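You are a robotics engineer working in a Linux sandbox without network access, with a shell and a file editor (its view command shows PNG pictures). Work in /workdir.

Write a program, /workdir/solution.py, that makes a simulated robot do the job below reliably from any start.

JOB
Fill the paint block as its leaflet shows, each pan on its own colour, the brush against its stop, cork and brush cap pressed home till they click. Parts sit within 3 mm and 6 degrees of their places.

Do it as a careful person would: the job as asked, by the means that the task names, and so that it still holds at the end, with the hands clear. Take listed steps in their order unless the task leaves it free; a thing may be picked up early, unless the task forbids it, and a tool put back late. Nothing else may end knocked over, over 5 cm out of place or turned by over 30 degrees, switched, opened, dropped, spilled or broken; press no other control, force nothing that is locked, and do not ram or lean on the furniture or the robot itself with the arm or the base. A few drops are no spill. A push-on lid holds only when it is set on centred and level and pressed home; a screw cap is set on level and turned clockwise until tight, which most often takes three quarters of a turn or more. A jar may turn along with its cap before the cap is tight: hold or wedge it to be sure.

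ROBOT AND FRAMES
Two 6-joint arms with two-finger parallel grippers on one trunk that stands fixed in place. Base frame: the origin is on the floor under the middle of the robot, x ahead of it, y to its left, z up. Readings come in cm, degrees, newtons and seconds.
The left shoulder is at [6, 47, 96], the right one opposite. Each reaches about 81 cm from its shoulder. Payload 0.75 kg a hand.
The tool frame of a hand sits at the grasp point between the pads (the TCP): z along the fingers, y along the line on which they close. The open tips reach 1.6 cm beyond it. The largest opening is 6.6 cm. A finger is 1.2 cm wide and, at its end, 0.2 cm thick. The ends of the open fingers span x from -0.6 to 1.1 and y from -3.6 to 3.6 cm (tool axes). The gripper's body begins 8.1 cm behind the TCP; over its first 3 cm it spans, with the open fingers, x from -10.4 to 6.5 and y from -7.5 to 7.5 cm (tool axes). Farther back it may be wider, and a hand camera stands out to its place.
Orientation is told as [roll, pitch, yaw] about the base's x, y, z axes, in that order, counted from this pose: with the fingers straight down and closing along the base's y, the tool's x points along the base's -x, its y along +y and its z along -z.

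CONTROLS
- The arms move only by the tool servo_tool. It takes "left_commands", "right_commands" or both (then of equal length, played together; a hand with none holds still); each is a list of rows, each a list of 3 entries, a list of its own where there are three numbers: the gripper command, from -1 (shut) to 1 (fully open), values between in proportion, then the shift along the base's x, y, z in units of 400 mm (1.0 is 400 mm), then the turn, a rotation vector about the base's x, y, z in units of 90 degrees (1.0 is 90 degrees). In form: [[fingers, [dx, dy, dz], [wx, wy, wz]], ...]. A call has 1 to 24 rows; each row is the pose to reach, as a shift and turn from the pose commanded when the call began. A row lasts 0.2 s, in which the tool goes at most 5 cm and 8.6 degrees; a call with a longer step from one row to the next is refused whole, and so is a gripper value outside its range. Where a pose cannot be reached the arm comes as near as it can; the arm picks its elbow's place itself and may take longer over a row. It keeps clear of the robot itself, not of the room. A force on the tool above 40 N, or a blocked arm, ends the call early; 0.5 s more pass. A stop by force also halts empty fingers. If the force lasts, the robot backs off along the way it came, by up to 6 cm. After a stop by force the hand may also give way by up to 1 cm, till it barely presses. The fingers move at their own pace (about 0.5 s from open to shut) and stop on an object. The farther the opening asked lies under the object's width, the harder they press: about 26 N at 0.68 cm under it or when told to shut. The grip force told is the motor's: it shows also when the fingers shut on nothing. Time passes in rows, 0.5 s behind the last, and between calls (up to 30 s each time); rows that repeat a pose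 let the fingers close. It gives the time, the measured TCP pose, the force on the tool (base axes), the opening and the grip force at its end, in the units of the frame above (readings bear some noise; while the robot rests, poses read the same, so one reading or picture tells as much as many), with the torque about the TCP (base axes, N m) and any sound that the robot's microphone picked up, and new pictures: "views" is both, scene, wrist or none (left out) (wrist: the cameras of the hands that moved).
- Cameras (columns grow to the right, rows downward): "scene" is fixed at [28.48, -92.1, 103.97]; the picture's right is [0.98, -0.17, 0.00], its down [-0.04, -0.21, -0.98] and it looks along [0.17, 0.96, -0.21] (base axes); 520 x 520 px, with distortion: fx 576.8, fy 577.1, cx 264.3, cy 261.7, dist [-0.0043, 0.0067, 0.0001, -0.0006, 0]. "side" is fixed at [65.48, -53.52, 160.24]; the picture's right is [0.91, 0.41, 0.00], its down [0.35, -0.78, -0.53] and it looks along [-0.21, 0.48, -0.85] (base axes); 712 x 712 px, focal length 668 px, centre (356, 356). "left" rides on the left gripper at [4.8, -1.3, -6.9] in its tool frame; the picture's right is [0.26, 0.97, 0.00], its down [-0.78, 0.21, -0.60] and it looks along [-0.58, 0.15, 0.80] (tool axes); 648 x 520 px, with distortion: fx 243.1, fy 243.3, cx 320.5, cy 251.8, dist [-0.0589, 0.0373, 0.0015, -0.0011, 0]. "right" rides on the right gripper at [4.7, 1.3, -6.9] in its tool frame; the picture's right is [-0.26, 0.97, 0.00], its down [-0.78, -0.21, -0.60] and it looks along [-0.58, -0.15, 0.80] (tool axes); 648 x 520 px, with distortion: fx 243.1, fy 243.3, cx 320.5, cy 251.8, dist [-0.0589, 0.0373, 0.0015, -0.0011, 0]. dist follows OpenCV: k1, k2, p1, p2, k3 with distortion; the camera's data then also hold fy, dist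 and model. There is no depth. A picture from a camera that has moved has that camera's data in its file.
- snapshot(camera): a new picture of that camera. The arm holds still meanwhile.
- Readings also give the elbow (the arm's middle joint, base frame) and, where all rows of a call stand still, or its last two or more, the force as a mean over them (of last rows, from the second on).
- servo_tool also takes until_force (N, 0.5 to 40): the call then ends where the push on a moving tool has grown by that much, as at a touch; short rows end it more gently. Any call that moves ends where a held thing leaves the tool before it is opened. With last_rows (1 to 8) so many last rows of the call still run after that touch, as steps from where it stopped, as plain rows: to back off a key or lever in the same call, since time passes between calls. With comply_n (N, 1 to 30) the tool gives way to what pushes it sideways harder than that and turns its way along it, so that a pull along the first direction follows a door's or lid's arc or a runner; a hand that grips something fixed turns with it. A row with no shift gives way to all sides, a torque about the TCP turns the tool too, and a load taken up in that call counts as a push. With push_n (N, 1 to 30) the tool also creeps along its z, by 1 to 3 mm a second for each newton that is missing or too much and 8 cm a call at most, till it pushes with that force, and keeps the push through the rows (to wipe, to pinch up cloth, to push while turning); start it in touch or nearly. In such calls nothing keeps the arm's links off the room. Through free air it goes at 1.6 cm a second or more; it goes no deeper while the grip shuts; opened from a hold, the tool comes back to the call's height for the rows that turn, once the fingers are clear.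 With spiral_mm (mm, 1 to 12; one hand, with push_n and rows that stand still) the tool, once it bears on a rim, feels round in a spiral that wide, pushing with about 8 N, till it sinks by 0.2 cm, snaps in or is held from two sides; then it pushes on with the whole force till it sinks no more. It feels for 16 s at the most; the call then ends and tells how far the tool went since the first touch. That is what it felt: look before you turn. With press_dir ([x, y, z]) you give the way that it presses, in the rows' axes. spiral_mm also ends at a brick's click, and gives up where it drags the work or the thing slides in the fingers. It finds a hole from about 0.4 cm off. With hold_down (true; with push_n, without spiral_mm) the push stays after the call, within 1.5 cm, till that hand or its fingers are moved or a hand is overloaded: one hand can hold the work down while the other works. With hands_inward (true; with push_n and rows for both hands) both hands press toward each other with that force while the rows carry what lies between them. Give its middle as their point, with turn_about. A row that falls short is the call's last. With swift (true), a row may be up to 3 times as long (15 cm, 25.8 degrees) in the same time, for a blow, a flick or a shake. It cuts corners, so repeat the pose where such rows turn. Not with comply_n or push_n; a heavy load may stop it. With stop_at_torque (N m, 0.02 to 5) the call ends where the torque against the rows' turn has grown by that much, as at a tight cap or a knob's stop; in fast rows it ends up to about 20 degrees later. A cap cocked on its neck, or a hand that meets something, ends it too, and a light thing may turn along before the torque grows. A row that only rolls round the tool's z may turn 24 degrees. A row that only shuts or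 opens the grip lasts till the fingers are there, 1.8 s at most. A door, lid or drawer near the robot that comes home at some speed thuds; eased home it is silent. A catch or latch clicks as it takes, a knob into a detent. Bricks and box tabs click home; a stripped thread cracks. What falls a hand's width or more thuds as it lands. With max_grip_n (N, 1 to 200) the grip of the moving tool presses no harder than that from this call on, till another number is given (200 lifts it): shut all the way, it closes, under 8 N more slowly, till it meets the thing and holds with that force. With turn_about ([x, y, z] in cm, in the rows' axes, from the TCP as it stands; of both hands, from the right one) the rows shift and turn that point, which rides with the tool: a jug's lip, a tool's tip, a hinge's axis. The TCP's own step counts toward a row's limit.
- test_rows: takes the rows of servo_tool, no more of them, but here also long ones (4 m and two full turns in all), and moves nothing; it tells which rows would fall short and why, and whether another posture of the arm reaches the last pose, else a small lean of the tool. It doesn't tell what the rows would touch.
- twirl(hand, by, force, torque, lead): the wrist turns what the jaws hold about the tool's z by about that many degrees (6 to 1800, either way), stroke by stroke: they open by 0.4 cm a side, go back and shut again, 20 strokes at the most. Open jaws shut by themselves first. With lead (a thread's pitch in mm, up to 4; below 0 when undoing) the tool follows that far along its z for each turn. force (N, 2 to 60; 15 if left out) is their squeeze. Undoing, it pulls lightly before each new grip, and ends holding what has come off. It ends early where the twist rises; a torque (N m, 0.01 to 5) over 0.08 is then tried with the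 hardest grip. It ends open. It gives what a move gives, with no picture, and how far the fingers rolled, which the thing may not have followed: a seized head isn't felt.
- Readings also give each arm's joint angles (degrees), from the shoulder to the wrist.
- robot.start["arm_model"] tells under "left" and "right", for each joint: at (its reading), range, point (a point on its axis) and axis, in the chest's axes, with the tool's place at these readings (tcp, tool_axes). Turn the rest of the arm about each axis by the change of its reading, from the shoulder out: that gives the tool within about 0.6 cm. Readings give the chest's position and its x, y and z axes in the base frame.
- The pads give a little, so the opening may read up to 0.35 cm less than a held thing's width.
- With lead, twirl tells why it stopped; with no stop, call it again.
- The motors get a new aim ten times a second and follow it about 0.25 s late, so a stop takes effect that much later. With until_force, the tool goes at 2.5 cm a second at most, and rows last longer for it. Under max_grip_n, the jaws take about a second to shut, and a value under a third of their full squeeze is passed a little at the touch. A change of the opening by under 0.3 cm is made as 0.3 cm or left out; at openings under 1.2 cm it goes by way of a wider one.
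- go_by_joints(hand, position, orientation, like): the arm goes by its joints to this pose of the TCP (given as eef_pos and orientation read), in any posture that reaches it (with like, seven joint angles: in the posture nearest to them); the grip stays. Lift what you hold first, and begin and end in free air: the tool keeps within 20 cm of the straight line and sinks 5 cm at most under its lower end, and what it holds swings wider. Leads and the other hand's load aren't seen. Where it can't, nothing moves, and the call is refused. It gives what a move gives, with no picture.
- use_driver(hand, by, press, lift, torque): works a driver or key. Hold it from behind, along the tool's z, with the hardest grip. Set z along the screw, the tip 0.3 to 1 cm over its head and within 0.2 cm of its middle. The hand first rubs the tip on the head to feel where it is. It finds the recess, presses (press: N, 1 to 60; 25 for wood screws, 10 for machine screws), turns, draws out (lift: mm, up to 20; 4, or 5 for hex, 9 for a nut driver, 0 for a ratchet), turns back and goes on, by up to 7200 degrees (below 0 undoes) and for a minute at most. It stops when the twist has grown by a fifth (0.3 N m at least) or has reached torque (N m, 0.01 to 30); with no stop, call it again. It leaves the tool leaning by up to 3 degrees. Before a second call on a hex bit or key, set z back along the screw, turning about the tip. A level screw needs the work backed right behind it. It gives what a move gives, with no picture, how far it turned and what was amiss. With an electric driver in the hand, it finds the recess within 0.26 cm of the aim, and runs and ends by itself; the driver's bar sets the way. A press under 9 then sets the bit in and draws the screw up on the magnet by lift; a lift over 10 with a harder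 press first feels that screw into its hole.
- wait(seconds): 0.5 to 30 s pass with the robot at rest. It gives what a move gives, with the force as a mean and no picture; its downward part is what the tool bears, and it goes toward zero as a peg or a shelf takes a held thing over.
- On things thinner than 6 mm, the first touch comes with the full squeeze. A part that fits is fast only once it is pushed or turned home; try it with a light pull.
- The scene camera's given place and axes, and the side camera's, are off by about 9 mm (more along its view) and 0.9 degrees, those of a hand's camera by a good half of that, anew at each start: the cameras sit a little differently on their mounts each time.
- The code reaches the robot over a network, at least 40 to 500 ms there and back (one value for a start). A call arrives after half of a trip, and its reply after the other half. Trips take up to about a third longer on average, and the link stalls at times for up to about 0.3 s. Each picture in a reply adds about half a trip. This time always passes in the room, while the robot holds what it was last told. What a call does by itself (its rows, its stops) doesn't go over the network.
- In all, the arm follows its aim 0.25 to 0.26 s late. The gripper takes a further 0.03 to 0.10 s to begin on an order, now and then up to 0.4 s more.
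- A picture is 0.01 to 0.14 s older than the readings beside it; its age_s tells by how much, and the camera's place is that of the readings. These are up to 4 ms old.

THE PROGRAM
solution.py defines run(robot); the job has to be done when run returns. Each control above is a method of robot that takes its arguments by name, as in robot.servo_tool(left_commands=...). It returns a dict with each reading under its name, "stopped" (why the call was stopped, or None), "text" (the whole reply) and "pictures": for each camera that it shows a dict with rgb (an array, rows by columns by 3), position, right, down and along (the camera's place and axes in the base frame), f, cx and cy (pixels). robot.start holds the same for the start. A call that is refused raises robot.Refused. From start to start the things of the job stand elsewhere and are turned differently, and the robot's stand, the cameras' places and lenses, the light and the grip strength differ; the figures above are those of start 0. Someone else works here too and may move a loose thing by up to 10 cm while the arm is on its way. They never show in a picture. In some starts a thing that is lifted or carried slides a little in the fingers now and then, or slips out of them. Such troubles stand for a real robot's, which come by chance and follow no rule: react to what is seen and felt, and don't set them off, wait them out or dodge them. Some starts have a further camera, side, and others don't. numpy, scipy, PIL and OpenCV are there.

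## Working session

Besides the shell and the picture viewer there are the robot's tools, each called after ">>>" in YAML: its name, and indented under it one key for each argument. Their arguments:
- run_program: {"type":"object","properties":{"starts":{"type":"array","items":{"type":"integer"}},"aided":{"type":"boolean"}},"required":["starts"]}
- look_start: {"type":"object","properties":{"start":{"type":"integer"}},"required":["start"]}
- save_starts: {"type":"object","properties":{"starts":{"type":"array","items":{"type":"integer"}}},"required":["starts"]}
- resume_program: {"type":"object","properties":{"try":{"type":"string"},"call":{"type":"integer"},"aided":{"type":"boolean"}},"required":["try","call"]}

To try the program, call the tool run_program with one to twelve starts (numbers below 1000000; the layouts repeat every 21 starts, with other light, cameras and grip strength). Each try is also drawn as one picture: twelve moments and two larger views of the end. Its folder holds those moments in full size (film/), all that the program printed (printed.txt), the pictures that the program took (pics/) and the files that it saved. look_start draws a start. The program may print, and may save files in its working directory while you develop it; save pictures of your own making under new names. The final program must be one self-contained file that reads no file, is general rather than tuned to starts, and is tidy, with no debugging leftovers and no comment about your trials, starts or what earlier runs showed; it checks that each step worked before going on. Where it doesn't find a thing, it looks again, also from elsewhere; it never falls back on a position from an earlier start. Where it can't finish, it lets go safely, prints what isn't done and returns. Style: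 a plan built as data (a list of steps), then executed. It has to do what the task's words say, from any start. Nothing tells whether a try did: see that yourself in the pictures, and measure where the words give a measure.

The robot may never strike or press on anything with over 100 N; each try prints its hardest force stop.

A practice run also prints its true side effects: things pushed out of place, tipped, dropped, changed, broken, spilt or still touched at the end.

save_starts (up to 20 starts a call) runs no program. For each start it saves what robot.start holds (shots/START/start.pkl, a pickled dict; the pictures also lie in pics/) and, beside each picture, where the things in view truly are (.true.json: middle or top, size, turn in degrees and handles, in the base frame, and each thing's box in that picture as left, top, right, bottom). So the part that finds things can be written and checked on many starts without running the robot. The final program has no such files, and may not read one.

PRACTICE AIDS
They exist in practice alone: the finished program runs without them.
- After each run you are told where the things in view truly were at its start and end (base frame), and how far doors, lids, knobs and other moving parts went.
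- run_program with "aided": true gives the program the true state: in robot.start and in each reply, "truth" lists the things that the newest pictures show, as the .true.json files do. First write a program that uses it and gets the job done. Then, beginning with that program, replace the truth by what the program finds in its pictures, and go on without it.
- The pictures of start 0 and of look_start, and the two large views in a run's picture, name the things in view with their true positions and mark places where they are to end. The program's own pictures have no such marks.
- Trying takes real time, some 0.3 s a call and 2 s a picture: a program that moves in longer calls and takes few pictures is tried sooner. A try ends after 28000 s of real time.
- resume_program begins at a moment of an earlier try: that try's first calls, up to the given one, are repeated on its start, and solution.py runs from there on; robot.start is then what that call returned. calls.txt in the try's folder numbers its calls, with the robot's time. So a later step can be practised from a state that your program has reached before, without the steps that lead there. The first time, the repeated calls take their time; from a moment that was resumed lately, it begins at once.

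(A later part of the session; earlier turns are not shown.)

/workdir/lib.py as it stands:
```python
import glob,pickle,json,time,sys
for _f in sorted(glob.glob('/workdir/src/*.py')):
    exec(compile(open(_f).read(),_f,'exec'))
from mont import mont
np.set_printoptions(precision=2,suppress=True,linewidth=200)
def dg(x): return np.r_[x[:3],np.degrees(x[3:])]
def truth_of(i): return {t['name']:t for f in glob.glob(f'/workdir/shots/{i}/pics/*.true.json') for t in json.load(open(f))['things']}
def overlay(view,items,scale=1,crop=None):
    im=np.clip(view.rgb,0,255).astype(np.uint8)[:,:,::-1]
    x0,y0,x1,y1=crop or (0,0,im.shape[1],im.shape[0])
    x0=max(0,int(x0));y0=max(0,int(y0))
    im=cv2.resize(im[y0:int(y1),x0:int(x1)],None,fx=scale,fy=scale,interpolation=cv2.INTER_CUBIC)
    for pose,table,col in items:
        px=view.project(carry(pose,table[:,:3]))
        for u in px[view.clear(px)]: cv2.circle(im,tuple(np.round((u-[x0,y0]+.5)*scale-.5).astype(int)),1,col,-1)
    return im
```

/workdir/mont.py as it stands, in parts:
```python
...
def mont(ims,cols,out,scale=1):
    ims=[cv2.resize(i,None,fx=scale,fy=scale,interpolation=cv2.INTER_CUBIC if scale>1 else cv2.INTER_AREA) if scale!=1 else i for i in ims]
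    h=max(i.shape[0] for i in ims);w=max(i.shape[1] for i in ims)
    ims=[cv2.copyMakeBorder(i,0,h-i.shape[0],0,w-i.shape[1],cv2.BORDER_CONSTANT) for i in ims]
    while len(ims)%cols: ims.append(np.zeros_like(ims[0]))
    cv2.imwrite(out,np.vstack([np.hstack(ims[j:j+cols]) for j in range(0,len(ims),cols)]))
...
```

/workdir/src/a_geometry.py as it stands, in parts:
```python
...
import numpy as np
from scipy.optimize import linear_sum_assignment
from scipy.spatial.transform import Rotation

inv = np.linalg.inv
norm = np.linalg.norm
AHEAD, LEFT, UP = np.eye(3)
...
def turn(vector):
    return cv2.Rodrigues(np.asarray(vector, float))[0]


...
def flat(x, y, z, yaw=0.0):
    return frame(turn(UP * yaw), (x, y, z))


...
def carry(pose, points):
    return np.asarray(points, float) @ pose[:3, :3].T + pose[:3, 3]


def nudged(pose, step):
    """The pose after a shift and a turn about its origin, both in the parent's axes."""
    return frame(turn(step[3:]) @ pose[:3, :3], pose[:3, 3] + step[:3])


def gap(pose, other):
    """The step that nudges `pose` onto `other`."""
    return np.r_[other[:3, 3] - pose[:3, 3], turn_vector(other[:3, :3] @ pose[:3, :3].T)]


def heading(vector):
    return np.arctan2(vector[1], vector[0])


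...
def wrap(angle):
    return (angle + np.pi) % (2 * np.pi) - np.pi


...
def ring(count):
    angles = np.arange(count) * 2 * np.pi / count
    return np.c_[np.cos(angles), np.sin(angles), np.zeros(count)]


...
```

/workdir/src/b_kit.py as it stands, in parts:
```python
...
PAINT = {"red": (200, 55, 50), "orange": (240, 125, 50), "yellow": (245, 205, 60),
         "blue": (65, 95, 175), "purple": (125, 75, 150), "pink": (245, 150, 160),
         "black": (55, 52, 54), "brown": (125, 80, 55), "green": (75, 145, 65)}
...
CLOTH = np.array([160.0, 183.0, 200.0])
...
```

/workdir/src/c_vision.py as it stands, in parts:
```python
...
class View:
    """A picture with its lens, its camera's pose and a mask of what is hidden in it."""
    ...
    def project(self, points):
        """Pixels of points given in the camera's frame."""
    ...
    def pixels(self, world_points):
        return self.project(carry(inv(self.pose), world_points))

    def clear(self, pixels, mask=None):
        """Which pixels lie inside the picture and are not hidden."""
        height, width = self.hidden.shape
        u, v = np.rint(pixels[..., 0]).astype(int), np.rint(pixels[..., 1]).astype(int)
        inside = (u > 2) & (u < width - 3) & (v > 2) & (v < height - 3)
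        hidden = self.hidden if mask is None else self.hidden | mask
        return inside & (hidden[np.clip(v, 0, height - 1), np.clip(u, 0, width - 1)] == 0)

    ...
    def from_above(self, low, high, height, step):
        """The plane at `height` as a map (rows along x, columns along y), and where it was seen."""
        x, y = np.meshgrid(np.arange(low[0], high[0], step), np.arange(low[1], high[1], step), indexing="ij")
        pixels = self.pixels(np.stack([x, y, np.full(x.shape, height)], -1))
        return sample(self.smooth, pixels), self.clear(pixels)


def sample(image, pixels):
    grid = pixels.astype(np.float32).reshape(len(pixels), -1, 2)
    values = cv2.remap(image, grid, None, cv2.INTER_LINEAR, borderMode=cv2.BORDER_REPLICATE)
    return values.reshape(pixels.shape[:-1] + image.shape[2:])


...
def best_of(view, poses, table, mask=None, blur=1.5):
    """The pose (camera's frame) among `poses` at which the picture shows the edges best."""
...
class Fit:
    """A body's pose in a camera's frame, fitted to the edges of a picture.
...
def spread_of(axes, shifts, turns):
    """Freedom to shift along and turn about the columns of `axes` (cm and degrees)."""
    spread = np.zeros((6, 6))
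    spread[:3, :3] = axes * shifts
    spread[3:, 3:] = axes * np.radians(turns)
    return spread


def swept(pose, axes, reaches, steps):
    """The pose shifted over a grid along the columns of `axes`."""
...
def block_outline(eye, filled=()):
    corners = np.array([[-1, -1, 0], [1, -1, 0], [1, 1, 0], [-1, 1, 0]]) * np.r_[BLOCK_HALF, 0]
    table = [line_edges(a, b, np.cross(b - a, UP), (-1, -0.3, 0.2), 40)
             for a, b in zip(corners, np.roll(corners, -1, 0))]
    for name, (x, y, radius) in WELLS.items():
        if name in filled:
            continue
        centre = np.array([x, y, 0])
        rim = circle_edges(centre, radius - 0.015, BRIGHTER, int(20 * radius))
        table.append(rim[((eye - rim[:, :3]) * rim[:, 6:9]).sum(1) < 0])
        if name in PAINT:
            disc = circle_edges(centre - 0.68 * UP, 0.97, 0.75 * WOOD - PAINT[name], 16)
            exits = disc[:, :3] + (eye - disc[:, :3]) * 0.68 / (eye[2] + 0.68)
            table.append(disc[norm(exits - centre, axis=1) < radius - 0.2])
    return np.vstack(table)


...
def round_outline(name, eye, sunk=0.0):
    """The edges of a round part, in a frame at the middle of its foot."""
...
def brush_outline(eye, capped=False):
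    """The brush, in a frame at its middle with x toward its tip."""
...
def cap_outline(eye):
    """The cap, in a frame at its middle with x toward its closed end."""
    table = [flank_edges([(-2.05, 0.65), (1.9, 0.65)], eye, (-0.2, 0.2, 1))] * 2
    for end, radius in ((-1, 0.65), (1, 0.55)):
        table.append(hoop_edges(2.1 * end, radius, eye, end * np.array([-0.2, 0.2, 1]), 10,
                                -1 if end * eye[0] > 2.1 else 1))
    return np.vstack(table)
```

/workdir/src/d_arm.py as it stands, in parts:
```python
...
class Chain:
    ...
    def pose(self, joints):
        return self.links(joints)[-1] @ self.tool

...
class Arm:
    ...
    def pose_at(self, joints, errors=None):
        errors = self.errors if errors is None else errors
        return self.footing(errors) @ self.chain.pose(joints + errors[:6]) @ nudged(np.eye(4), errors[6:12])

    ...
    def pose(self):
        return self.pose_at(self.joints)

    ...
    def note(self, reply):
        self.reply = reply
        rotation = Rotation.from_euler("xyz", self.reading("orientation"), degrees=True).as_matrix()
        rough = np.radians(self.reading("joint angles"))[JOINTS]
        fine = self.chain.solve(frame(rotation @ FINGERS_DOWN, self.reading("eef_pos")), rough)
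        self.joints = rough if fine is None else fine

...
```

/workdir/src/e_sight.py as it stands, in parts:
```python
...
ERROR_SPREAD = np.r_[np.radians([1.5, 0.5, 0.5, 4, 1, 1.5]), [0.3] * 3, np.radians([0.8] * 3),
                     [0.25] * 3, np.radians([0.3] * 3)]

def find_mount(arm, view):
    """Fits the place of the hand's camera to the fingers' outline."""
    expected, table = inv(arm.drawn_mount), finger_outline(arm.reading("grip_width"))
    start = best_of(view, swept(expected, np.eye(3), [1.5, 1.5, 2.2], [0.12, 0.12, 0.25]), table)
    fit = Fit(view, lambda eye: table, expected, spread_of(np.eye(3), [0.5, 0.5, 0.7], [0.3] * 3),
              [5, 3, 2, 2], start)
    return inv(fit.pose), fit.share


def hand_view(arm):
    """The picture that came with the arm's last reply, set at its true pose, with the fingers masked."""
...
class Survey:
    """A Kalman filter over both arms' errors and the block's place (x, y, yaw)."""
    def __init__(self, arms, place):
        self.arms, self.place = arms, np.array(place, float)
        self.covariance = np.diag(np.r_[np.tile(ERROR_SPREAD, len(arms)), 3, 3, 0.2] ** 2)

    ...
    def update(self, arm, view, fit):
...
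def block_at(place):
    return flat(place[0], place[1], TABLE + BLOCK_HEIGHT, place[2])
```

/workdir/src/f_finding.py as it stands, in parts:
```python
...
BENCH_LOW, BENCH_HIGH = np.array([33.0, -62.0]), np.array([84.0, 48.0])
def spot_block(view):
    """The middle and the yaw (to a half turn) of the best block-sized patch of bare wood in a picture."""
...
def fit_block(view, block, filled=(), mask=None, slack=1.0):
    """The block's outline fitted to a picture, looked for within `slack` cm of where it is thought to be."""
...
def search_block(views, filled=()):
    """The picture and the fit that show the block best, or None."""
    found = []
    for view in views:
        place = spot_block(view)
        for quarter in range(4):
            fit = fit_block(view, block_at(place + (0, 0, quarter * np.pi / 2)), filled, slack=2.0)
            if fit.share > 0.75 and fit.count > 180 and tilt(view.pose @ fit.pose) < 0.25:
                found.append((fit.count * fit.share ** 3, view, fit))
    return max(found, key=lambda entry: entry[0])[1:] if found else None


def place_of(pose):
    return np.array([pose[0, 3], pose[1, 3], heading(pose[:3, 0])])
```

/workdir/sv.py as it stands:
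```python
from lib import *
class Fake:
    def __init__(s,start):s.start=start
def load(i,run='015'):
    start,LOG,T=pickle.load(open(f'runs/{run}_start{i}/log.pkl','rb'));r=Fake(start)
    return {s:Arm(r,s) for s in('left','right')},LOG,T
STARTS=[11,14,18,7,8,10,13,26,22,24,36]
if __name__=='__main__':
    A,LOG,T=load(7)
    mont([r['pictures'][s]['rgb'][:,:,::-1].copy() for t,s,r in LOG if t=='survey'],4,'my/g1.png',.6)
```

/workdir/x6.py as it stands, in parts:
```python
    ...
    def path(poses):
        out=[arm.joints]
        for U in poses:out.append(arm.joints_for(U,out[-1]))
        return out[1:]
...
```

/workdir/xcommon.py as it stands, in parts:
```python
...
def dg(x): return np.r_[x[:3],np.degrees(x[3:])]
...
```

```bash
cd /workdir && sed -i 's/fit.share > 0.75 and fit.count > 180/fit.share > 0.85 and fit.count > 180/' src/f_finding.py && cat >> sv.py <<'E'
def calibrated(i):
    A,LOG,T=load(i);views=[]
    for t,s,r in LOG:
        a=A[s];a.note(r)
        if a.mount is a.drawn_mount:a.mount,_=find_mount(a,View(r['pictures'][s]))
        v=hand_view(a);v.arm=a;v.tag=t;views.append(v)
    v,f=search_block([v for v in views if v.tag=='survey']);S=Survey(list(A.values()),place_of(v.pose@f.pose))
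    for v in views:
        v.pose=v.arm.pose_at(v.joints)@v.arm.mount
        f=fit_block(v,S.block,slack=2.)
        if f.share>.85 and f.count>150:S.update(v.arm,v,f)
    for v in views:v.pose=v.arm.pose_at(v.joints)@v.arm.mount
    return A,S,views,T
NAMES={**{c:c+' paint pan' for c in PAINT},'dish':'white mixing dish','pot':'teal water pot','cork':'cork stopper','brush':'pocket brush','cap':'brass brush cap'}
def cached(i):
    import os
    f=f'my/cal{i}.pkl'
    if not os.path.exists(f):
        A,S,views,T=calibrated(i)
        pickle.dump((S.place,[(dict(rgb=v.rgb.astype(np.uint8),f=v.focal[0],fy=v.focal[1],cx=v.centre[0],cy=v.centre[1],dist=v.dist,right=v.pose[:3,0],down=v.pose[:3,1],along=v.pose[:3,2],position=v.pose[:3,3]),v.hidden,v.tag) for v in views],T),open(f,'wb'))
    place,vs,T=pickle.load(open(f,'rb'));views=[]
    for d,h,t in vs:v=View(d);v.hidden=h;v.tag=t;views.append(v)
    return place,views,T
E
cat > t2.py <<'E'
from sv import *
I=np.eye(3);C={};SH={};cl=[]
for i in STARTS:
    place,views,T=cached(i);errs=[]
    for v in views:
        pic,seen=v.from_above((36,-45),(62,25),74,1.);px=pic[seen];px=px[px[:,2]>px[:,0]*1.05]
        if len(px)<50:continue
        cloth=np.median(px,0);cl.append(cloth)
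        for n,full in NAMES.items():
            if n in('brush','cap'):continue
            P=flat(*T[full]['centre'][:2],74);H={'dish':1.8,'pot':4.2,'cork':2.2}.get(n,1.6)
            if norm(P[:3,3]-v.pose[:3,3])>40 or not v.clear(v.pixels(carry(P,ring(8)*2+UP*H))).all():continue
            e=inv(v.pose)@P;ol=lambda eye:round_outline(n,eye)
            s0=best_of(v,swept(e,e[:3,:2],[2,2],[.15,.15]),ol(inv(e)[:3,3]));f=Fit(v,ol,e,spread_of(e[:3,:3],[2,2,.3],[1,1,.01]),[3,2,2],s0)
            SH.setdefault(n,[]).append(f.share)
            if f.share>.6:
                r={'dish':2.25,'pot':1.85}.get(n,.7)
                C.setdefault(n,[]).append(np.median(sample(v.rgb,v.project(carry(f.pose,ring(16)*r+UP*H))),0)/cloth*CLOTH);errs.append(norm((v.pose@f.pose)[:2,3]-P[:2,3]))
    print(i,(place[:2]-T['paint block']['centre'][:2]),np.percentile(errs,[50,90,100]))
cl=np.array(cl);print('cloth',np.percentile(cl,[0,50,100],axis=0).ravel(),np.percentile(np.log(cl[:,0]/cl[:,2]),[0,50,100]),np.percentile(np.log(cl[:,1]/cl[:,2]),[0,50,100]))
for n in C: print(n,len(C[n]),'share',np.percentile(SH[n],[5,25,50]),np.percentile(C[n],[2,50,98],axis=0).round().astype(int).tolist())
pickle.dump(C,open('my/colours.pkl','wb'))
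E
python t2.py
```

```text
11 [-0.42 -0.08] [0.28 0.44 1.55]
14 [-0.05  0.76] [0.71 1.09 1.26]
18 [ 0.52 -0.75] [1.09 1.29 1.36]
7 [-0.01  0.18] [0.24 0.38 0.65]
8 [-2.23 -2.42] [1.81 2.5  2.63]
10 [0.51 0.81] [0.98 1.15 1.34]
13 [-0.36 -0.15] [0.31 0.51 0.68]
26 [-0.41 -0.24] [0.45 0.61 0.7 ]
22 [0.23 0.22] [0.36 0.77 1.2 ]
24 [-0.4  -0.01] [0.33 0.48 0.66]
36 [-1.64 -1.14] [1.65 1.96 2.78]
cloth [116.56 134.42 145.03 150.58 168.06 177.36 195.7  214.93 227.3 ] [-0.3  -0.17 -0.07] [-0.12 -0.06 -0.01]
orange 22 share [0.5  0.67 0.77] [[210, 162, 83], [265, 177, 109], [291, 189, 129]]
purple 24 share [0.71 0.83 0.94] [[136, 88, 175], [146, 98, 185], [157, 111, 197]]
black 23 share [0.51 0.72 0.81] [[80, 77, 75], [93, 90, 89], [117, 114, 110]]
brown 33 share [0.65 0.83 0.94] [[149, 103, 74], [159, 115, 88], [172, 129, 101]]
yellow 34 share [0.55 0.62 0.76] [[215, 221, 77], [266, 248, 109], [300, 271, 150]]
blue 49 share [0.42 0.72 0.85] [[91, 122, 199], [103, 135, 215], [127, 153, 229]]
green 57 share [0.68 0.8  0.92] [[95, 164, 86], [114, 177, 103], [134, 186, 120]]
red 30 share [0.6  0.86 0.97] [[216, 69, 62], [232, 83, 77], [245, 95, 91]]
pot 55 share [0.73 0.83 0.87] [[115, 155, 156], [142, 185, 179], [169, 204, 200]]
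dish 40 share [0.52 0.82 0.95] [[211, 219, 224], [261, 261, 255], [289, 289, 282]]
cork 34 share [0.8  0.86 0.9 ] [[217, 173, 101], [238, 187, 112], [261, 201, 121]]
pink 29 share [0.29 0.51 0.57] [[224, 182, 200], [269, 197, 216], [292, 213, 230]]
```

```bash
cd /workdir && cat > t3.py <<'E'
from sv import *
for i in (8,36):
    A,LOG,T=load(i);views=[]
    for t,s,r in LOG:
        a=A[s];a.note(r)
        if a.mount is a.drawn_mount:a.mount,_=find_mount(a,View(r['pictures'][s]))
        v=hand_view(a);v.arm=a;v.tag=t;views.append(v)
    v,f=search_block([v for v in views if v.tag=='survey']);S=Survey(list(A.values()),place_of(v.pose@f.pose));b=T['paint block'];B=flat(*b['centre'][:2],75.6,np.radians(b['yaw']))
    for v in views:
        raw=v.pose;v.pose=v.arm.pose_at(v.joints)@v.arm.mount
        f=fit_block(v,S.block,slack=2.)
        if f.share>.85 and f.count>150:
            chi=S.update(v.arm,v,f);print(v.arm.side,v.tag,round(f.share,2),f.count,round(chi,1),S.place[:2]-b['centre'][:2],'true cam err',dg(gap(raw,B@inv(f.pose))))
    for a in A.values():print(np.degrees(a.errors[:6]),dg(a.errors[6:12]),dg(a.errors[12:]))
E
python t3.py
```

```text
left survey 0.99 342 1.4 [-0.17 -0.75] true cam err [ 0.07  0.67  0.17 -2.79  2.4   0.63]
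left calib 0.99 429 3.5 [-0.51 -0.97] true cam err [ 0.4   0.6   0.27 -3.61  1.78 -0.05]
left calib 0.95 345 2.2 [-0.55 -1.22] true cam err [ 0.44  0.5   0.29 -3.29  1.47  1.62]
left calib 0.98 393 6.7 [-1.24 -1.69] true cam err [ 0.57  0.59  0.35 -3.44  1.68  0.67]
left calib 0.97 322 8.7 [-2.23 -2.42] true cam err [ 0.59  0.57  0.35 -3.31  2.03  0.43]
[ 1.18 -0.07 -0.24  4.03 -0.53 -1.18] [ 0.16  0.26  0.2   0.02 -0.42  0.28] [ 0.01  0.02  0.09 -0.42  0.17 -0.  ]
[0. 0. 0. 0. 0. 0.] [0. 0. 0. 0. 0. 0.] [0. 0. 0. 0. 0. 0.]
left calib 0.99 425 2.6 [-0.89 -1.09] true cam err [ 0.41  0.57  0.15 -2.56  3.77  3.01]
left calib 0.97 339 1.8 [-0.78 -0.88] true cam err [ 0.47  0.54  0.13 -2.63  3.6   4.58]
left calib 0.99 395 4.1 [-1.04 -0.8 ] true cam err [ 0.53  0.58  0.09 -2.78  4.    3.34]
left calib 0.98 335 11.1 [-1.64 -1.14] true cam err [ 0.6   0.63  0.14 -2.37  4.33  3.27]
[0.12 0.06 0.1  3.57 0.48 1.55] [ 0.47  0.2   0.15 -0.18  0.05 -0.75] [ 0.01  0.02  0.14 -0.38  0.    0.02]
[0. 0. 0. 0. 0. 0.] [0. 0. 0. 0. 0. 0.] [0. 0. 0. 0. 0. 0.]
```

```bash
cd /workdir && cat > t4.py <<'E'
from sv import *
D={}
for i in STARTS:
    A,LOG,T=load(i);b=T['paint block'];B=flat(*b['centre'][:2],75.6,np.radians(b['yaw']))
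    for t,s,r in LOG:
        a=A[s];a.note(r)
        if a.mount is a.drawn_mount:a.mount,_=find_mount(a,View(r['pictures'][s]))
        v=hand_view(a);p=spot_block(v);p[2]=np.radians(b['yaw'])
        f=fit_block(v,block_at(p),slack=2.)
        if f.share>.85 and f.count>200:
            tool=B@inv(f.pose)@inv(a.mount);D.setdefault((i,s),[]).append((v.joints,tool,a.chain.pose(v.joints),f.pose,f.covariance,a.mount,B))
pickle.dump(D,open('my/toolerr.pkl','wb'))
for k,L in D.items():
    E=np.array([dg(gap(x[2],x[1])) for x in L]);print(k,len(L),E.mean(0),E.std(0))
E
python t4.py
```

```text
(11, 'left') 5 [ 0.21  0.2  -0.61  1.7  -0.98  1.42] [0.1  0.07 0.15 0.2  0.35 0.38]
(11, 'right') 6 [ 0.19 -0.05 -0.37 -3.65 -2.17  3.57] [0.14 0.22 0.18 0.24 0.36 0.5 ]
(14, 'left') 4 [ 0.37  0.89 -0.48  3.52  0.72 -0.11] [0.13 0.07 0.15 0.1  0.26 0.46]
(14, 'right') 6 [-0.35  0.61  0.11  0.11 -2.65  2.28] [0.13 0.14 0.13 0.22 0.33 0.44]
(18, 'left') 6 [-0.39 -0.35  0.14 -5.5   0.87  4.94] [0.26 0.28 0.29 0.33 0.49 0.88]
(18, 'right') 6 [ 0.04 -0.14 -0.08  0.97  0.74 -1.49] [0.06 0.02 0.06 0.14 0.28 0.08]
(7, 'left') 5 [ 0.02 -0.23 -0.29  1.4  -1.19  0.68] [0.08 0.08 0.17 0.18 0.23 0.35]
(7, 'right') 6 [-0.04  0.11 -0.05 -0.39 -1.05  2.07] [0.03 0.09 0.04 0.19 0.15 0.1 ]
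(8, 'left') 5 [ 0.36  0.48  0.34 -3.28  1.87  0.66] [0.25 0.07 0.28 0.28 0.31 0.55]
(8, 'right') 5 [ 0.12 -0.36 -0.3  -3.04 -0.01  2.21] [0.11 0.07 0.1  0.4  0.41 0.39]
(10, 'left') 3 [-0.21 -1.17 -0.19  3.57 -5.66 -2.56] [0.2  0.13 0.51 0.23 0.12 0.73]
(10, 'right') 6 [-0.25 -0.07  0.11  3.96  0.69 -4.18] [0.21 0.25 0.16 0.27 0.66 0.61]
(13, 'left') 5 [ 0.09 -0.19 -0.5   3.13 -2.81 -1.21] [0.14 0.09 0.32 0.14 0.29 0.65]
(13, 'right') 5 [ 0.29 -0.35 -0.33 -3.05 -0.28  2.5 ] [0.1  0.05 0.11 0.43 0.4  0.34]
(26, 'left') 6 [ 0.31  0.95 -0.05 -1.8   4.03  1.  ] [0.24 0.23 0.23 0.45 0.52 1.06]
(26, 'right') 5 [ 0.04 -0.03 -0.32 -1.81 -1.15  0.23] [0.09 0.13 0.12 0.25 0.4  0.42]
(22, 'left') 6 [ 0.04 -0.11 -0.23  2.43 -2.01 -3.47] [0.07 0.15 0.14 0.26 0.23 0.3 ]
(22, 'right') 4 [-0.34  1.08 -0.02 -3.33 -5.36  4.11] [0.28 0.4  0.3  0.14 0.34 1.3 ]
(24, 'left') 6 [ 0.21  0.28 -0.2   0.8   0.89  2.13] [0.05 0.09 0.1  0.32 0.44 0.24]
(24, 'right') 6 [ 0.01  0.26 -0.18 -4.   -2.14  6.63] [0.17 0.21 0.17 0.54 0.39 0.5 ]
(36, 'left') 4 [ 0.4   0.81 -0.19 -2.68  3.57  3.79] [0.17 0.1  0.2  0.09 0.4  0.64]
(36, 'right') 5 [ 0.27 -0.59 -0.22 -1.29  1.57 -2.57] [0.14 0.09 0.1  0.25 0.55 0.38]
```

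```bash
cd /workdir && cat > t5.py <<'E'
from sv import *
from scipy.optimize import least_squares
D=pickle.load(open('my/toolerr.pkl','rb'));A,_,_=load(7)
def fit(k,L,sig):
    a=load(k[0])[0][k[1]]
    def res(p):
        out=[p[:18],p[18:]]
        for q,tool,read,fp,cov,m,B in L:
            Bp=nudged(B,np.r_[p[18:20]*.03,0,0,0,p[20]*.005]);g=gap(fp,inv(a.pose_at(q,p[:18]*sig)@m)@Bp)
            W=np.linalg.cholesky(inv(cov+np.diag([.01]*3+[.001]*3)**2)).T;out.append(W@g)
        return np.concatenate(out)
    r=least_squares(res,np.zeros(21));return r.x[:18]*sig,(r.fun[21:]**2).sum()/len(r.fun[21:]),(r.fun**2).sum()+np.linalg.slogdet(r.jac.T@r.jac)[1]
def sg(j,t,tr,s,sr):return np.r_[np.radians(j),[t]*3,np.radians([tr]*3),[s]*3,np.radians([sr]*3)]+1e-9
for name,sig in(('now',ERROR_SPREAD),('joints',sg([2,2,2,4,3,3],0,0,0,0)),('j+t',sg([1.5,1,1,4,2,2],.3,.3,0,0)),('j+s',sg([1.5,1,1,4,2,2],0,.3,.3,.1))):
    R=[fit(k,L,sig) for k,L in D.items()];print(name,'chi/n',np.mean([r[1] for r in R]).round(2),'-2logev',np.sum([r[2] for r in R]).round())
    E=np.array([np.r_[np.degrees(r[0][:6]),dg(r[0][6:12]),dg(r[0][12:])] for r in R]);print('  mean',E.mean(0));print('  std ',E.std(0))
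    if name=='j+t':print(np.c_[[k[1]=='left' for k in D],E[:,:12]])
E
python t5.py
```

```text
now chi/n 0.54 -2logev 2709.0
  mean [ 0.2   0.24 -0.03 -0.89  0.27  0.02  0.1   0.06  0.08 -0.01 -0.12 -0.12  0.1  -0.03  0.04  0.   -0.13  0.01]
  std  [1.02 0.25 0.2  3.14 1.52 1.51 0.08 0.1  0.08 0.13 0.15 0.41 0.36 0.3  0.11 0.3  0.26 0.04]
joints chi/n 6.56 -2logev 7997.0
  mean [ 0.12  0.32 -0.21 -0.88  0.21 -0.12 -0.    0.    0.    0.   -0.    0.    0.   -0.   -0.    0.    0.   -0.  ]
  std  [1.07 0.53 0.59 3.21 1.61 1.89 0.   0.   0.   0.   0.   0.   0.   0.   0.   0.   0.   0.  ]
j+t chi/n 3.33 -2logev 5222.0
  mean [ 0.17  0.28 -0.21 -0.9   0.23 -0.02  0.04  0.06  0.05 -0.01 -0.04 -0.01  0.   -0.   -0.    0.   -0.   -0.  ]
  std  [1.08 0.49 0.38 3.23 1.36 1.9  0.15 0.11 0.08 0.18 0.25 0.04 0.   0.   0.   0.   0.   0.  ]
[[ 1.    0.13  0.81 -0.31 -1.75  0.24  1.61  0.1   0.05 -0.08 -0.29  0.06 -0.04]
 [ 0.    0.9   0.68 -0.41 -3.64  0.93 -0.72  0.04  0.06  0.    0.34 -0.08 -0.02]
 [ 1.   -0.56  0.76 -0.63 -1.29  2.55 -0.82 -0.12 -0.26 -0.06 -0.05  0.45  0.02]
 [ 0.    1.05 -0.11  0.23 -1.68 -1.97 -0.78  0.16 -0.02 -0.01  0.22 -0.16 -0.02]
 [ 1.   -0.78 -0.1  -0.03  3.94 -3.    2.71  0.49  0.14 -0.01 -0.16 -0.41 -0.06]
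 [ 0.   -0.24 -0.09  0.11  0.74  0.02  1.29  0.03 -0.04  0.05 -0.11 -0.09  0.03]
 [ 1.    0.63  0.29 -0.28 -2.45  0.18  1.26  0.08  0.07  0.2  -0.02  0.28 -0.03]
 [ 0.    0.39 -0.01 -0.09 -0.8  -0.39 -1.09  0.13  0.    0.12 -0.01 -0.09 -0.02]
 [ 1.   -1.22 -0.59  0.17  4.25 -0.41 -1.41  0.22  0.25  0.08  0.07 -0.57  0.03]
 [ 0.    0.14  0.51 -0.46 -1.56  1.85 -1.76 -0.03  0.05  0.01  0.08 -0.06 -0.04]
 [ 1.    2.34  1.61 -1.36 -7.2  -0.81  1.06 -0.02  0.29 -0.02 -0.33  0.09 -0.02]
 [ 0.   -0.92 -0.57  0.59  3.57 -1.64  1.92  0.15 -0.05  0.09  0.14 -0.28  0.04]
 [ 1.    1.06  0.81 -0.23 -4.15  0.2   0.93 -0.21  0.01 -0.04 -0.31  0.01 -0.02]
 [ 0.   -0.03  0.45 -0.19 -1.56  1.47 -2.42 -0.08  0.07 -0.01  0.08 -0.15 -0.05]
 [ 1.   -2.01 -0.23  0.09  4.99  1.41 -2.33 -0.08  0.2   0.02  0.05  0.1   0.05]
 [ 0.    0.46  0.4  -0.11 -2.17  0.51  1.2  -0.05  0.17 -0.01  0.26 -0.24  0.03]
 [ 1.    0.76  0.28 -0.19 -2.53  0.06 -2.01  0.1  -0.01  0.11 -0.14  0.12  0.05]
 [ 0.    2.32  0.4  -0.18 -6.13 -1.26 -0.79  0.12 -0.01  0.07  0.11 -0.44 -0.02]
 [ 1.   -0.01  0.31 -0.32 -0.71  1.14  2.05 -0.04  0.15  0.03  0.15  0.33 -0.05]
 [ 0.    1.17  0.26 -0.44 -3.35  0.95 -4.68 -0.04  0.06  0.24 -0.22  0.32 -0.1 ]
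 [ 1.   -1.38 -0.22  0.07  3.62  0.68  2.23  0.14  0.15  0.17 -0.1  -0.11 -0.05]
 [ 0.   -0.54  0.43 -0.58  0.03  2.35  2.03 -0.14  0.08  0.05  0.05  0.01  0.05]]
j+s chi/n 1.8 -2logev 3352.0
  mean [ 0.15  0.21 -0.09 -0.88  0.21 -0.05  0.   -0.   -0.   -0.02 -0.   -0.01  0.01 -0.   -0.09  0.   -0.09  0.  ]
  std  [1.05 0.38 0.31 3.15 1.57 1.87 0.   0.   0.   0.1  0.23 0.04 0.42 0.27 0.15 0.18 0.19 0.  ]
```

```bash
cd /workdir && python - <<'E'
s=open('t5.py').read()
s=s.replace("a.pose_at(q,p[:18]*sig)","a.pose_at(q,sig@p[:18])").replace("return r.x[:18]*sig,","return sig@r.x[:18],")
s=s[:s.index("def sg(")]+'''def sg(j,t,tr,s,sr,c=.3,c2=0):
    M=np.diag(np.r_[np.radians(j),t,np.radians(tr),s,np.radians(sr)]+1e-9);M[0,3]=-c*M[3,3];M[1,4]=c2*M[4,4];return M
for name,sig in(('a',sg([.45,.4,.4,3.5,1.6,1.8],[.15]*3,[.4]*3,[.4,.4,.2],[.3]*3)),('b',sg([.3,.4,.4,3.5,1.6,1.8],[.15]*3,[.4]*3,[.4,.4,.2],[.35,.35,.1])),('c',sg([.45,.4,.4,3.5,1.6,1.8],[.1]*3,[.25,.25,.5],[.4,.4,.2],[.4,.4,.1])),('d',sg([.45,.4,.4,3.5,1.6,1.8],[.15]*3,[.4]*3,[.4,.4,.2],[.3]*3,.3,.1)),('e',sg([.45,.4,.4,3.5,1.6,1.8],[.15]*3,[.4]*3,[.4,.4,.2],[.3]*3,.3,-.1))):
    R=[fit(k,L,sig) for k,L in D.items()];print(name,'chi/n',np.mean([r[1] for r in R]).round(2),'-2logev',np.sum([r[2] for r in R]).round())
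    E=np.array([np.r_[np.degrees(r[0][:6]),dg(r[0][6:12]),dg(r[0][12:])] for r in R]);print('  std ',E.std(0))
'''
open('t5b.py','w').write(s)
E
python t5b.py
```

```text
a chi/n 0.55 -2logev 2496.0
  std  [1.   0.22 0.19 3.14 1.53 1.84 0.08 0.1  0.07 0.12 0.15 0.09 0.42 0.31 0.1  0.3  0.25 0.07]
b chi/n 0.54 -2logev 2485.0
  std  [1.   0.22 0.19 3.14 1.53 1.84 0.08 0.09 0.07 0.12 0.15 0.09 0.43 0.29 0.1  0.32 0.26 0.02]
c chi/n 0.56 -2logev 2457.0
  std  [1.01 0.23 0.19 3.13 1.54 1.79 0.07 0.09 0.06 0.12 0.14 0.13 0.43 0.3  0.09 0.33 0.27 0.01]
d chi/n 0.55 -2logev 2502.0
  std  [1.   0.2  0.18 3.14 1.53 1.84 0.08 0.09 0.07 0.12 0.15 0.09 0.42 0.31 0.1  0.3  0.25 0.07]
e chi/n 0.55 -2logev 2496.0
  std  [1.   0.24 0.19 3.14 1.53 1.84 0.08 0.1  0.07 0.12 0.15 0.09 0.43 0.31 0.1  0.31 0.26 0.07]
```

```bash
cd /workdir && python - <<'E'
s=open('src/e_sight.py').read()
a=s.index("ERROR_SPREAD");b=s.index("def find_mount")
s=s[:a]+'''# How far an arm's errors usually go; the waist makes up for part of the forearm's roll.
ERROR_SPREAD = np.diag(np.r_[np.radians([0.45, 0.4, 0.4, 3.5, 1.6, 1.8]), [0.12] * 3, np.radians([0.3, 0.3, 0.5]),
                             [0.4, 0.4, 0.2], np.radians([0.4, 0.4, 0.1])])
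ERROR_SPREAD[0, 3] = -0.3 * ERROR_SPREAD[3, 3]


'''+s[b:]
s=s.replace("np.diag(np.r_[np.tile(ERROR_SPREAD, len(arms)), 3, 3, 0.2] ** 2)","block_diag(*[ERROR_SPREAD @ ERROR_SPREAD.T] * len(arms), np.diag([3, 3, 0.2]) ** 2)")
open('src/e_sight.py','w').write(s)
s=open('src/a_geometry.py').read()
s=s.replace("from scipy.optimize import linear_sum_assignment\n","from scipy.linalg import block_diag\n")
open('src/a_geometry.py','w').write(s)
s=open('src/c_vision.py').read()
s=s.replace("0.75 * WOOD - PAINT[name]","0.9 * WOOD - PAINT[name]")
s+='''

def part_outline(name, eye):
    if name in RODS:
        return brush_outline(eye) if name == "brush" else cap_outline(eye)
    return round_outline(name, eye)
'''
open('src/c_vision.py','w').write(s)
s=open('sv.py').read()
s=s.replace("        if f.share>.85 and f.count>150:S.update","        if f.share<.85:\n            p=spot_block(v);p[2]=S.place[2]\n            if norm(p-S.place)<8:f=fit_block(v,block_at(p),slack=2.)\n        if f.share>.85 and f.count>150:S.update")
open('sv.py','w').write(s)
E
cat > src/b_kit.py <<'E'
# ---------------------------------------------------------------- the kit, as its leaflet shows it

TABLE = 74.0
BLOCK_HALF = np.array([10.0, 8.2])
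BLOCK_HEIGHT = 1.6
WELL_DEPTH = 0.7

# Colours as they look where the table's cloth looks like CLOTH.
CLOTH = np.array([160.0, 183.0, 200.0])
WOOD = np.array([250.0, 205.0, 140.0])
WHITE = np.array([280.0, 277.0, 270.0])
PAINT = {"red": (232, 83, 77), "orange": (280, 175, 105), "yellow": (280, 250, 105),
         "blue": (103, 135, 215), "purple": (146, 98, 185), "pink": (280, 197, 216),
         "black": (90, 87, 86), "brown": (159, 115, 88), "green": (114, 177, 103)}
COLOURS = dict(PAINT, dish=(240, 236, 226), pot=(65, 125, 122), cork=(238, 187, 112),
               brush=(145, 150, 85), cap=(240, 205, 100))

# Round parts stand on a foot (radius, height); rods lie on their side (radius, length).
SIZES = dict({name: (1.4, 1.6) for name in PAINT}, dish=(2.4, 1.8), pot=(2.0, 4.2), cork=(2.0, 2.2),
             brush=(0.65, 12.6), cap=(0.65, 4.2))
RODS = ("brush", "cap")

# Wells in the block's frame, whose origin is the middle of its top: x, y, radius.
WELLS = {name: (1.6 - 4.4 * (i % 3), 5.6 - 4.4 * (i // 3), 1.45) for i, name in enumerate(PAINT)}
WELLS.update(dish=(6.6, -1.6, 2.45), pot=(6.6, 5.0, 2.05))
E
cat >> src/f_finding.py <<'E'


def cloth_colour(view):
    """The cloth's colour in a picture, which tells its exposure and cast; None if too little shows."""
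    picture, seen = view.from_above(BENCH_LOW, BENCH_HIGH, TABLE, 0.5)
    colours = picture[seen] + 1
    hues = np.log(colours[:, :2] / colours[:, 2:]) - np.log(CLOTH[:2] / CLOTH[2])
    like = (abs(hues) < (0.19, 0.1)).all(1) & (colours[:, 2] > 80)
    for _ in range(3):
        if like.sum() < 40:
            return None
        like = norm(hues - np.median(hues[like], axis=0), axis=1) < 0.05
    return np.median(colours[like], axis=0)


def colour_gap(seen, colour, cloth):
    """How far colours lie from one of the kit's, in usual amounts, allowing for light and shade."""
    gaps = [norm(seen - np.minimum(np.array(colour) * cloth / CLOTH * shade, 255), axis=-1) + 25 * abs(1 - shade)
            for shade in (0.7, 0.85, 1.0, 1.15)]
    return np.min(gaps, axis=0) / (30 * cloth.sum() / CLOTH.sum())


def spot_part(view, name, cloth, height, count=3):
    """Poses on the table at which a patch has the part's colour and shape, the best first."""
    step, (radius, length) = 0.25, SIZES[name]
    low = np.maximum(BENCH_LOW - 2, view.pose[:2, 3] - 30)
    high = np.minimum(BENCH_HIGH, view.pose[:2, 3] + 34)
    picture, seen = view.from_above(low, high, height + (0 if name in RODS else length), step)
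    like = (np.exp(-colour_gap(picture, COLOURS[name], cloth) ** 2 / 2) * seen).astype(np.float32)
    cells = np.stack(np.meshgrid(*[np.arange(-26, 27) * step] * 2, indexing="ij"), -1)
    yaws = np.radians(np.arange(0, 180, 10)) if name in RODS else [0.0]
    merits = []
    for yaw in yaws:
        if name in RODS:
            beyond = (abs(cells @ turn(UP * yaw)[:2, :2]) - (min(length / 2, 4.5), radius)).max(-1)
        else:
            beyond = norm(cells, axis=-1) - radius + 0.15
        inside, around = beyond < 0, (beyond > 0.5) & (beyond < 1.3)
        merits.append(cv2.filter2D(like, -1, inside / inside.sum() - around / around.sum(),
                                   borderType=cv2.BORDER_CONSTANT))
    merits, poses = np.array(merits), []
    while len(poses) < count and merits.max() > 0.15:
        k, i, j = np.unravel_index(merits.argmax(), merits.shape)
        merits[:, max(i - 12, 0):i + 13, max(j - 12, 0):j + 13] = 0
        pose = flat(low[0] + step * i, low[1] + step * j, height, yaws[k])
        ends = (0, np.pi) if name == "brush" else (0,)
        poses += [pose @ flat(0, 0, 0, end) @ flat(1.8 * (name == "brush"), 0, 0) for end in ends]
    return poses


def fit_part(view, name, pose, shifts, turns, sweep, axes=None, outline=None):
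    """A part fitted near `pose`. It may shift and turn along and about `axes` (its own if left out)."""
    outline = outline or (lambda eye: part_outline(name, eye))
    expected = inv(view.pose) @ pose
    axes = expected[:3, :3] if axes is None else view.pose[:3, :3].T @ axes
    yaws = np.radians([-6, -3, 0, 3, 6]) if name in RODS and turns[2] > 3 else [0]
    steps = np.maximum(np.array(sweep) / 9, 0.1)
    poses = np.vstack([swept(expected @ flat(0, 0, 0, yaw), axes, sweep, steps) for yaw in yaws])
    start = best_of(view, poses, outline(inv(expected)[:3, 3]))
    fit = Fit(view, outline, expected, spread_of(axes, shifts, turns), [4, 3, 2, 2], start)
    fit.world = view.pose @ fit.pose
    return fit


def colour_of(view, name, pose):
    """The colour that a part at this pose shows, or None."""
    radius, length = SIZES[name]
    if name in RODS:
        points = np.linspace(-0.42, 0.2 if name == "brush" else 0.4, 12)[:, None] * length * AHEAD
        points = np.vstack([points + side * LEFT for side in (-0.3, 0, 0.3)])
    else:
        points = np.vstack([ring(12) * radius * share for share in (0.35, 0.65)]) + length * UP
    pixels = view.pixels(carry(pose, points))
    shown = view.clear(pixels)
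    return np.median(sample(view.rgb, pixels)[shown], axis=0) if shown.sum() >= 8 else None


def sightings(view, name, height):
    """Each place in a picture that may be this part lying on the table, as (merit, pose)."""
    cloth, found = cloth_colour(view), []
    for pose in [] if cloth is None else spot_part(view, name, cloth, height):
        sweep = {"pot": 2.0, "dish": 1.2, "brush": 1.2}.get(name, 0.7)
        fit = fit_part(view, name, pose, [1, 1, 0.2], [0.01, 1, 6] if name in RODS else [1, 1, 0.01],
                       [sweep, sweep, 0])
        colour = colour_of(view, name, fit.world)
        if fit.count >= 25 and colour is not None:
            found.append((fit.share, float(colour_gap(colour, COLOURS[name], cloth)), fit.count, fit.world, colour * CLOTH / cloth))
    return found
E
rm my/cal*.pkl; cat > t6.py <<'E'
from sv import *
R={}
for i in STARTS:
    place,views,T=cached(i);t0=time.time()
    for k,v in enumerate(views):
        for n,full in NAMES.items():
            h={'brush':75.3,'cap':74.65}.get(n,74)
            for sh,cg,cnt,P,col in sightings(v,n,h):
                d=norm(P[:2,3]-T[full]['centre'][:2]);ok=d<1.8
                if n=='brush':ok=ok and abs(wrap(heading(P[:3,0])-np.radians(T[full]['yaw']-90)))<.3
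                inb=(abs(carry(inv(block_at(place)),P[:3,3])[:2])<BLOCK_HALF).all()
                R.setdefault(n,[]).append((i,k,ok,sh,cg,cnt,norm(P[:3,3]-v.pose[:3,3]),P,inb,col,d))
    print(i,place[:2]-T['paint block']['centre'][:2],round(time.time()-t0),end='; ')
pickle.dump(R,open('my/sight.pkl','wb'));print()
for n,L in R.items():
    g=np.array([r[3:7] for r in L if r[2]]);b=np.array([r[3:7] for r in L if not r[2] and not r[8]]+[[0,0,0,0]])
    print(n,len(g),'views/start',min(sum(r[2] and r[0]==i and r[1]%8<4 for r in L) for i in STARTS),'share',np.percentile(g[:,0],[2,10,50]),'gap',np.percentile(g[:,1],[50,90,100]),'col',np.median([r[9] for r in L if r[2]],0).round(),'| bad',len(b),[tuple(x[:2].round(2).tolist()) for x in b[np.argsort(-b[:,0])[:4]]])
E
python t6.py
```

```text
11 [-0.41 -0.08] 17; 14 [-0.08  0.43] 17; 18 [ 0.55 -0.4 ] 18; 7 [0.   0.12] 19; 8 [-0.21 -0.5 ] 18; 10 [0.41 0.61] 19; 13 [-0.35  0.01] 18; 26 [-0.34 -0.33] 19; 22 [0.23 0.06] 18; 24 [-0.38 -0.05] 19; 36 [-0.61 -0.14] 19; 
red 57 views/start 2 share [0.79 0.83 0.98] gap [0.4  0.74 0.81] col [221.  78.  73.] | bad 12 [(0.6, 1.57), (0.53, 1.61), (0.5, 1.6), (0.5, 1.67)]
orange 40 views/start 1 share [0.49 0.54 0.77] gap [0.56 0.83 1.02] col [252. 172. 111.] | bad 110 [(1.0, 1.92), (1.0, 1.3), (1.0, 0.74), (1.0, 1.77)]
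yellow 64 views/start 1 share [0.53 0.55 0.81] gap [0.58 1.04 1.32] col [251. 238. 108.] | bad 66 [(0.99, 1.31), (0.99, 1.72), (0.98, 1.81), (0.97, 1.7)]
purple 28 views/start 2 share [0.67 0.79 0.94] gap [0.31 0.6  0.68] col [141.  94. 179.] | bad 6 [(0.55, 1.61), (0.53, 1.66), (0.42, 1.87), (0.41, 1.96)]
pink 104 views/start 4 share [0.53 0.55 0.58] gap [0.44 0.83 1.11] col [256. 193. 209.] | bad 27 [(0.77, 2.21), (0.72, 1.87), (0.62, 1.63), (0.57, 2.18)]
black 35 views/start 2 share [0.54 0.69 0.87] gap [0.23 0.42 0.62] col [90. 88. 86.] | bad 102 [(0.55, 1.45), (0.55, 0.74), (0.54, 0.97), (0.53, 1.16)]
brown 42 views/start 2 share [0.63 0.73 0.94] gap [0.32 0.58 0.72] col [155. 112.  85.] | bad 50 [(0.66, 0.63), (0.6, 0.58), (0.53, 1.26), (0.53, 0.76)]
brush 52 views/start 0 share [0.46 0.59 0.78] gap [0.5  0.74 2.8 ] col [144. 143.  93.] | bad 533 [(0.84, 0.99), (0.82, 0.98), (0.81, 0.55), (0.79, 0.47)]
cap 41 views/start 1 share [0.4  0.45 0.65] gap [1.22 2.92 3.39] col [178. 151.  88.] | bad 190 [(0.74, 2.99), (0.72, 1.45), (0.69, 1.19), (0.65, 0.87)]
blue 74 views/start 2 share [0.59 0.64 0.82] gap [0.54 0.79 1.09] col [102. 131. 205.] | bad 3 [(0.43, 1.96), (0.28, 1.98), (0.0, 0.0)]
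green 80 views/start 2 share [0.53 0.69 0.93] gap [0.37 0.63 0.91] col [110. 170. 100.] | bad 70 [(1.0, 1.63), (1.0, 1.81), (0.97, 1.76), (0.94, 1.73)]
pot 35 views/start 0 share [0.69 0.82 0.9 ] gap [1.95 2.33 2.57] col [28. 56. 51.] | bad 168 [(0.96, 3.04), (0.94, 2.75), (0.88, 2.65), (0.67, 0.73)]
cork 49 views/start 1 share [0.72 0.81 0.89] gap [0.31 0.64 0.86] col [234. 183. 109.] | bad 122 [(0.69, 0.69), (0.68, 0.54), (0.63, 0.81), (0.63, 1.03)]
dish 33 views/start 1 share [0.57 0.78 0.99] gap [0.9  1.79 2.86] col [185. 177. 163.] | bad 35 [(0.39, 0.42), (0.37, 2.41), (0.36, 0.56), (0.33, 0.61)]
```

```bash
cd /workdir && cat > t7.py <<'E'
from sv import *
R=pickle.load(open('my/sight.pkl','rb'));VS={i:cached(i)[1] for i in STARTS};ims=[]
def crop(r,n,half=34):
    v=VS[r[0]][r[1]];u=v.pixels(r[7][:3,3]);e=inv(v.pose)@r[7];h=half
    im=overlay(v,[(e,part_outline(n,inv(e)[:3,3]),(0,0,255))],95/h,(u[0]-h,u[1]-h,u[0]+h,u[1]+h))[:190,:190].copy();cv2.putText(im,f"{r[0]} {r[3]:.2f} {r[4]:.1f} {r[6]:.0f}",(2,14),0,.45,(255,0,0),1);return im
g=sorted([r for r in R['cap'] if r[2]],key=lambda r:r[3]);ims+=[crop(r,'cap') for r in g[::2][:16]]
ims+=[crop(r,'cap') for r in sorted([r for r in R['cap'] if not r[2] and not r[8]],key=lambda r:-r[3])[:8]]
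ims+=[crop(r,'brush',70) for r in sorted([r for r in R['brush'] if not r[2] and not r[8]],key=lambda r:-r[3])[:8]]
ims+=[crop(r,'pot',50) for r in sorted([r for r in R['pot'] if not r[2] and not r[8]],key=lambda r:-r[3])[:4]]+[crop(r,'pot',50) for r in R['pot'] if r[2]][::9][:4]
mont(ims,8,'my/g1.png')
for n in('brush','pot'):print(n,{i:[r[1] for r in R[n] if r[2] and r[0]==i] for i in STARTS})
E
python t7.py
```

```text
brush {11: [7, 8, 11, 12, 13], 14: [4, 6, 7, 9, 10, 12, 13, 14], 18: [3, 7, 8, 11, 13], 7: [4, 6, 7, 8, 11], 8: [3, 4, 5, 7, 11, 12, 13, 14, 15], 10: [4, 8, 11, 12, 14], 13: [6, 8, 11], 26: [7, 9, 10, 12, 13], 22: [], 24: [4, 7, 11], 36: [4, 7, 8, 11]}
pot {11: [4, 6, 7, 10], 14: [8], 18: [4, 7, 11], 7: [6, 10, 12, 13], 8: [7, 7, 9], 10: [4, 12, 14], 13: [6, 11, 12], 26: [13], 22: [7, 11], 24: [5, 11, 12, 13, 14, 15, 15], 36: [7, 8, 9, 10]}
```

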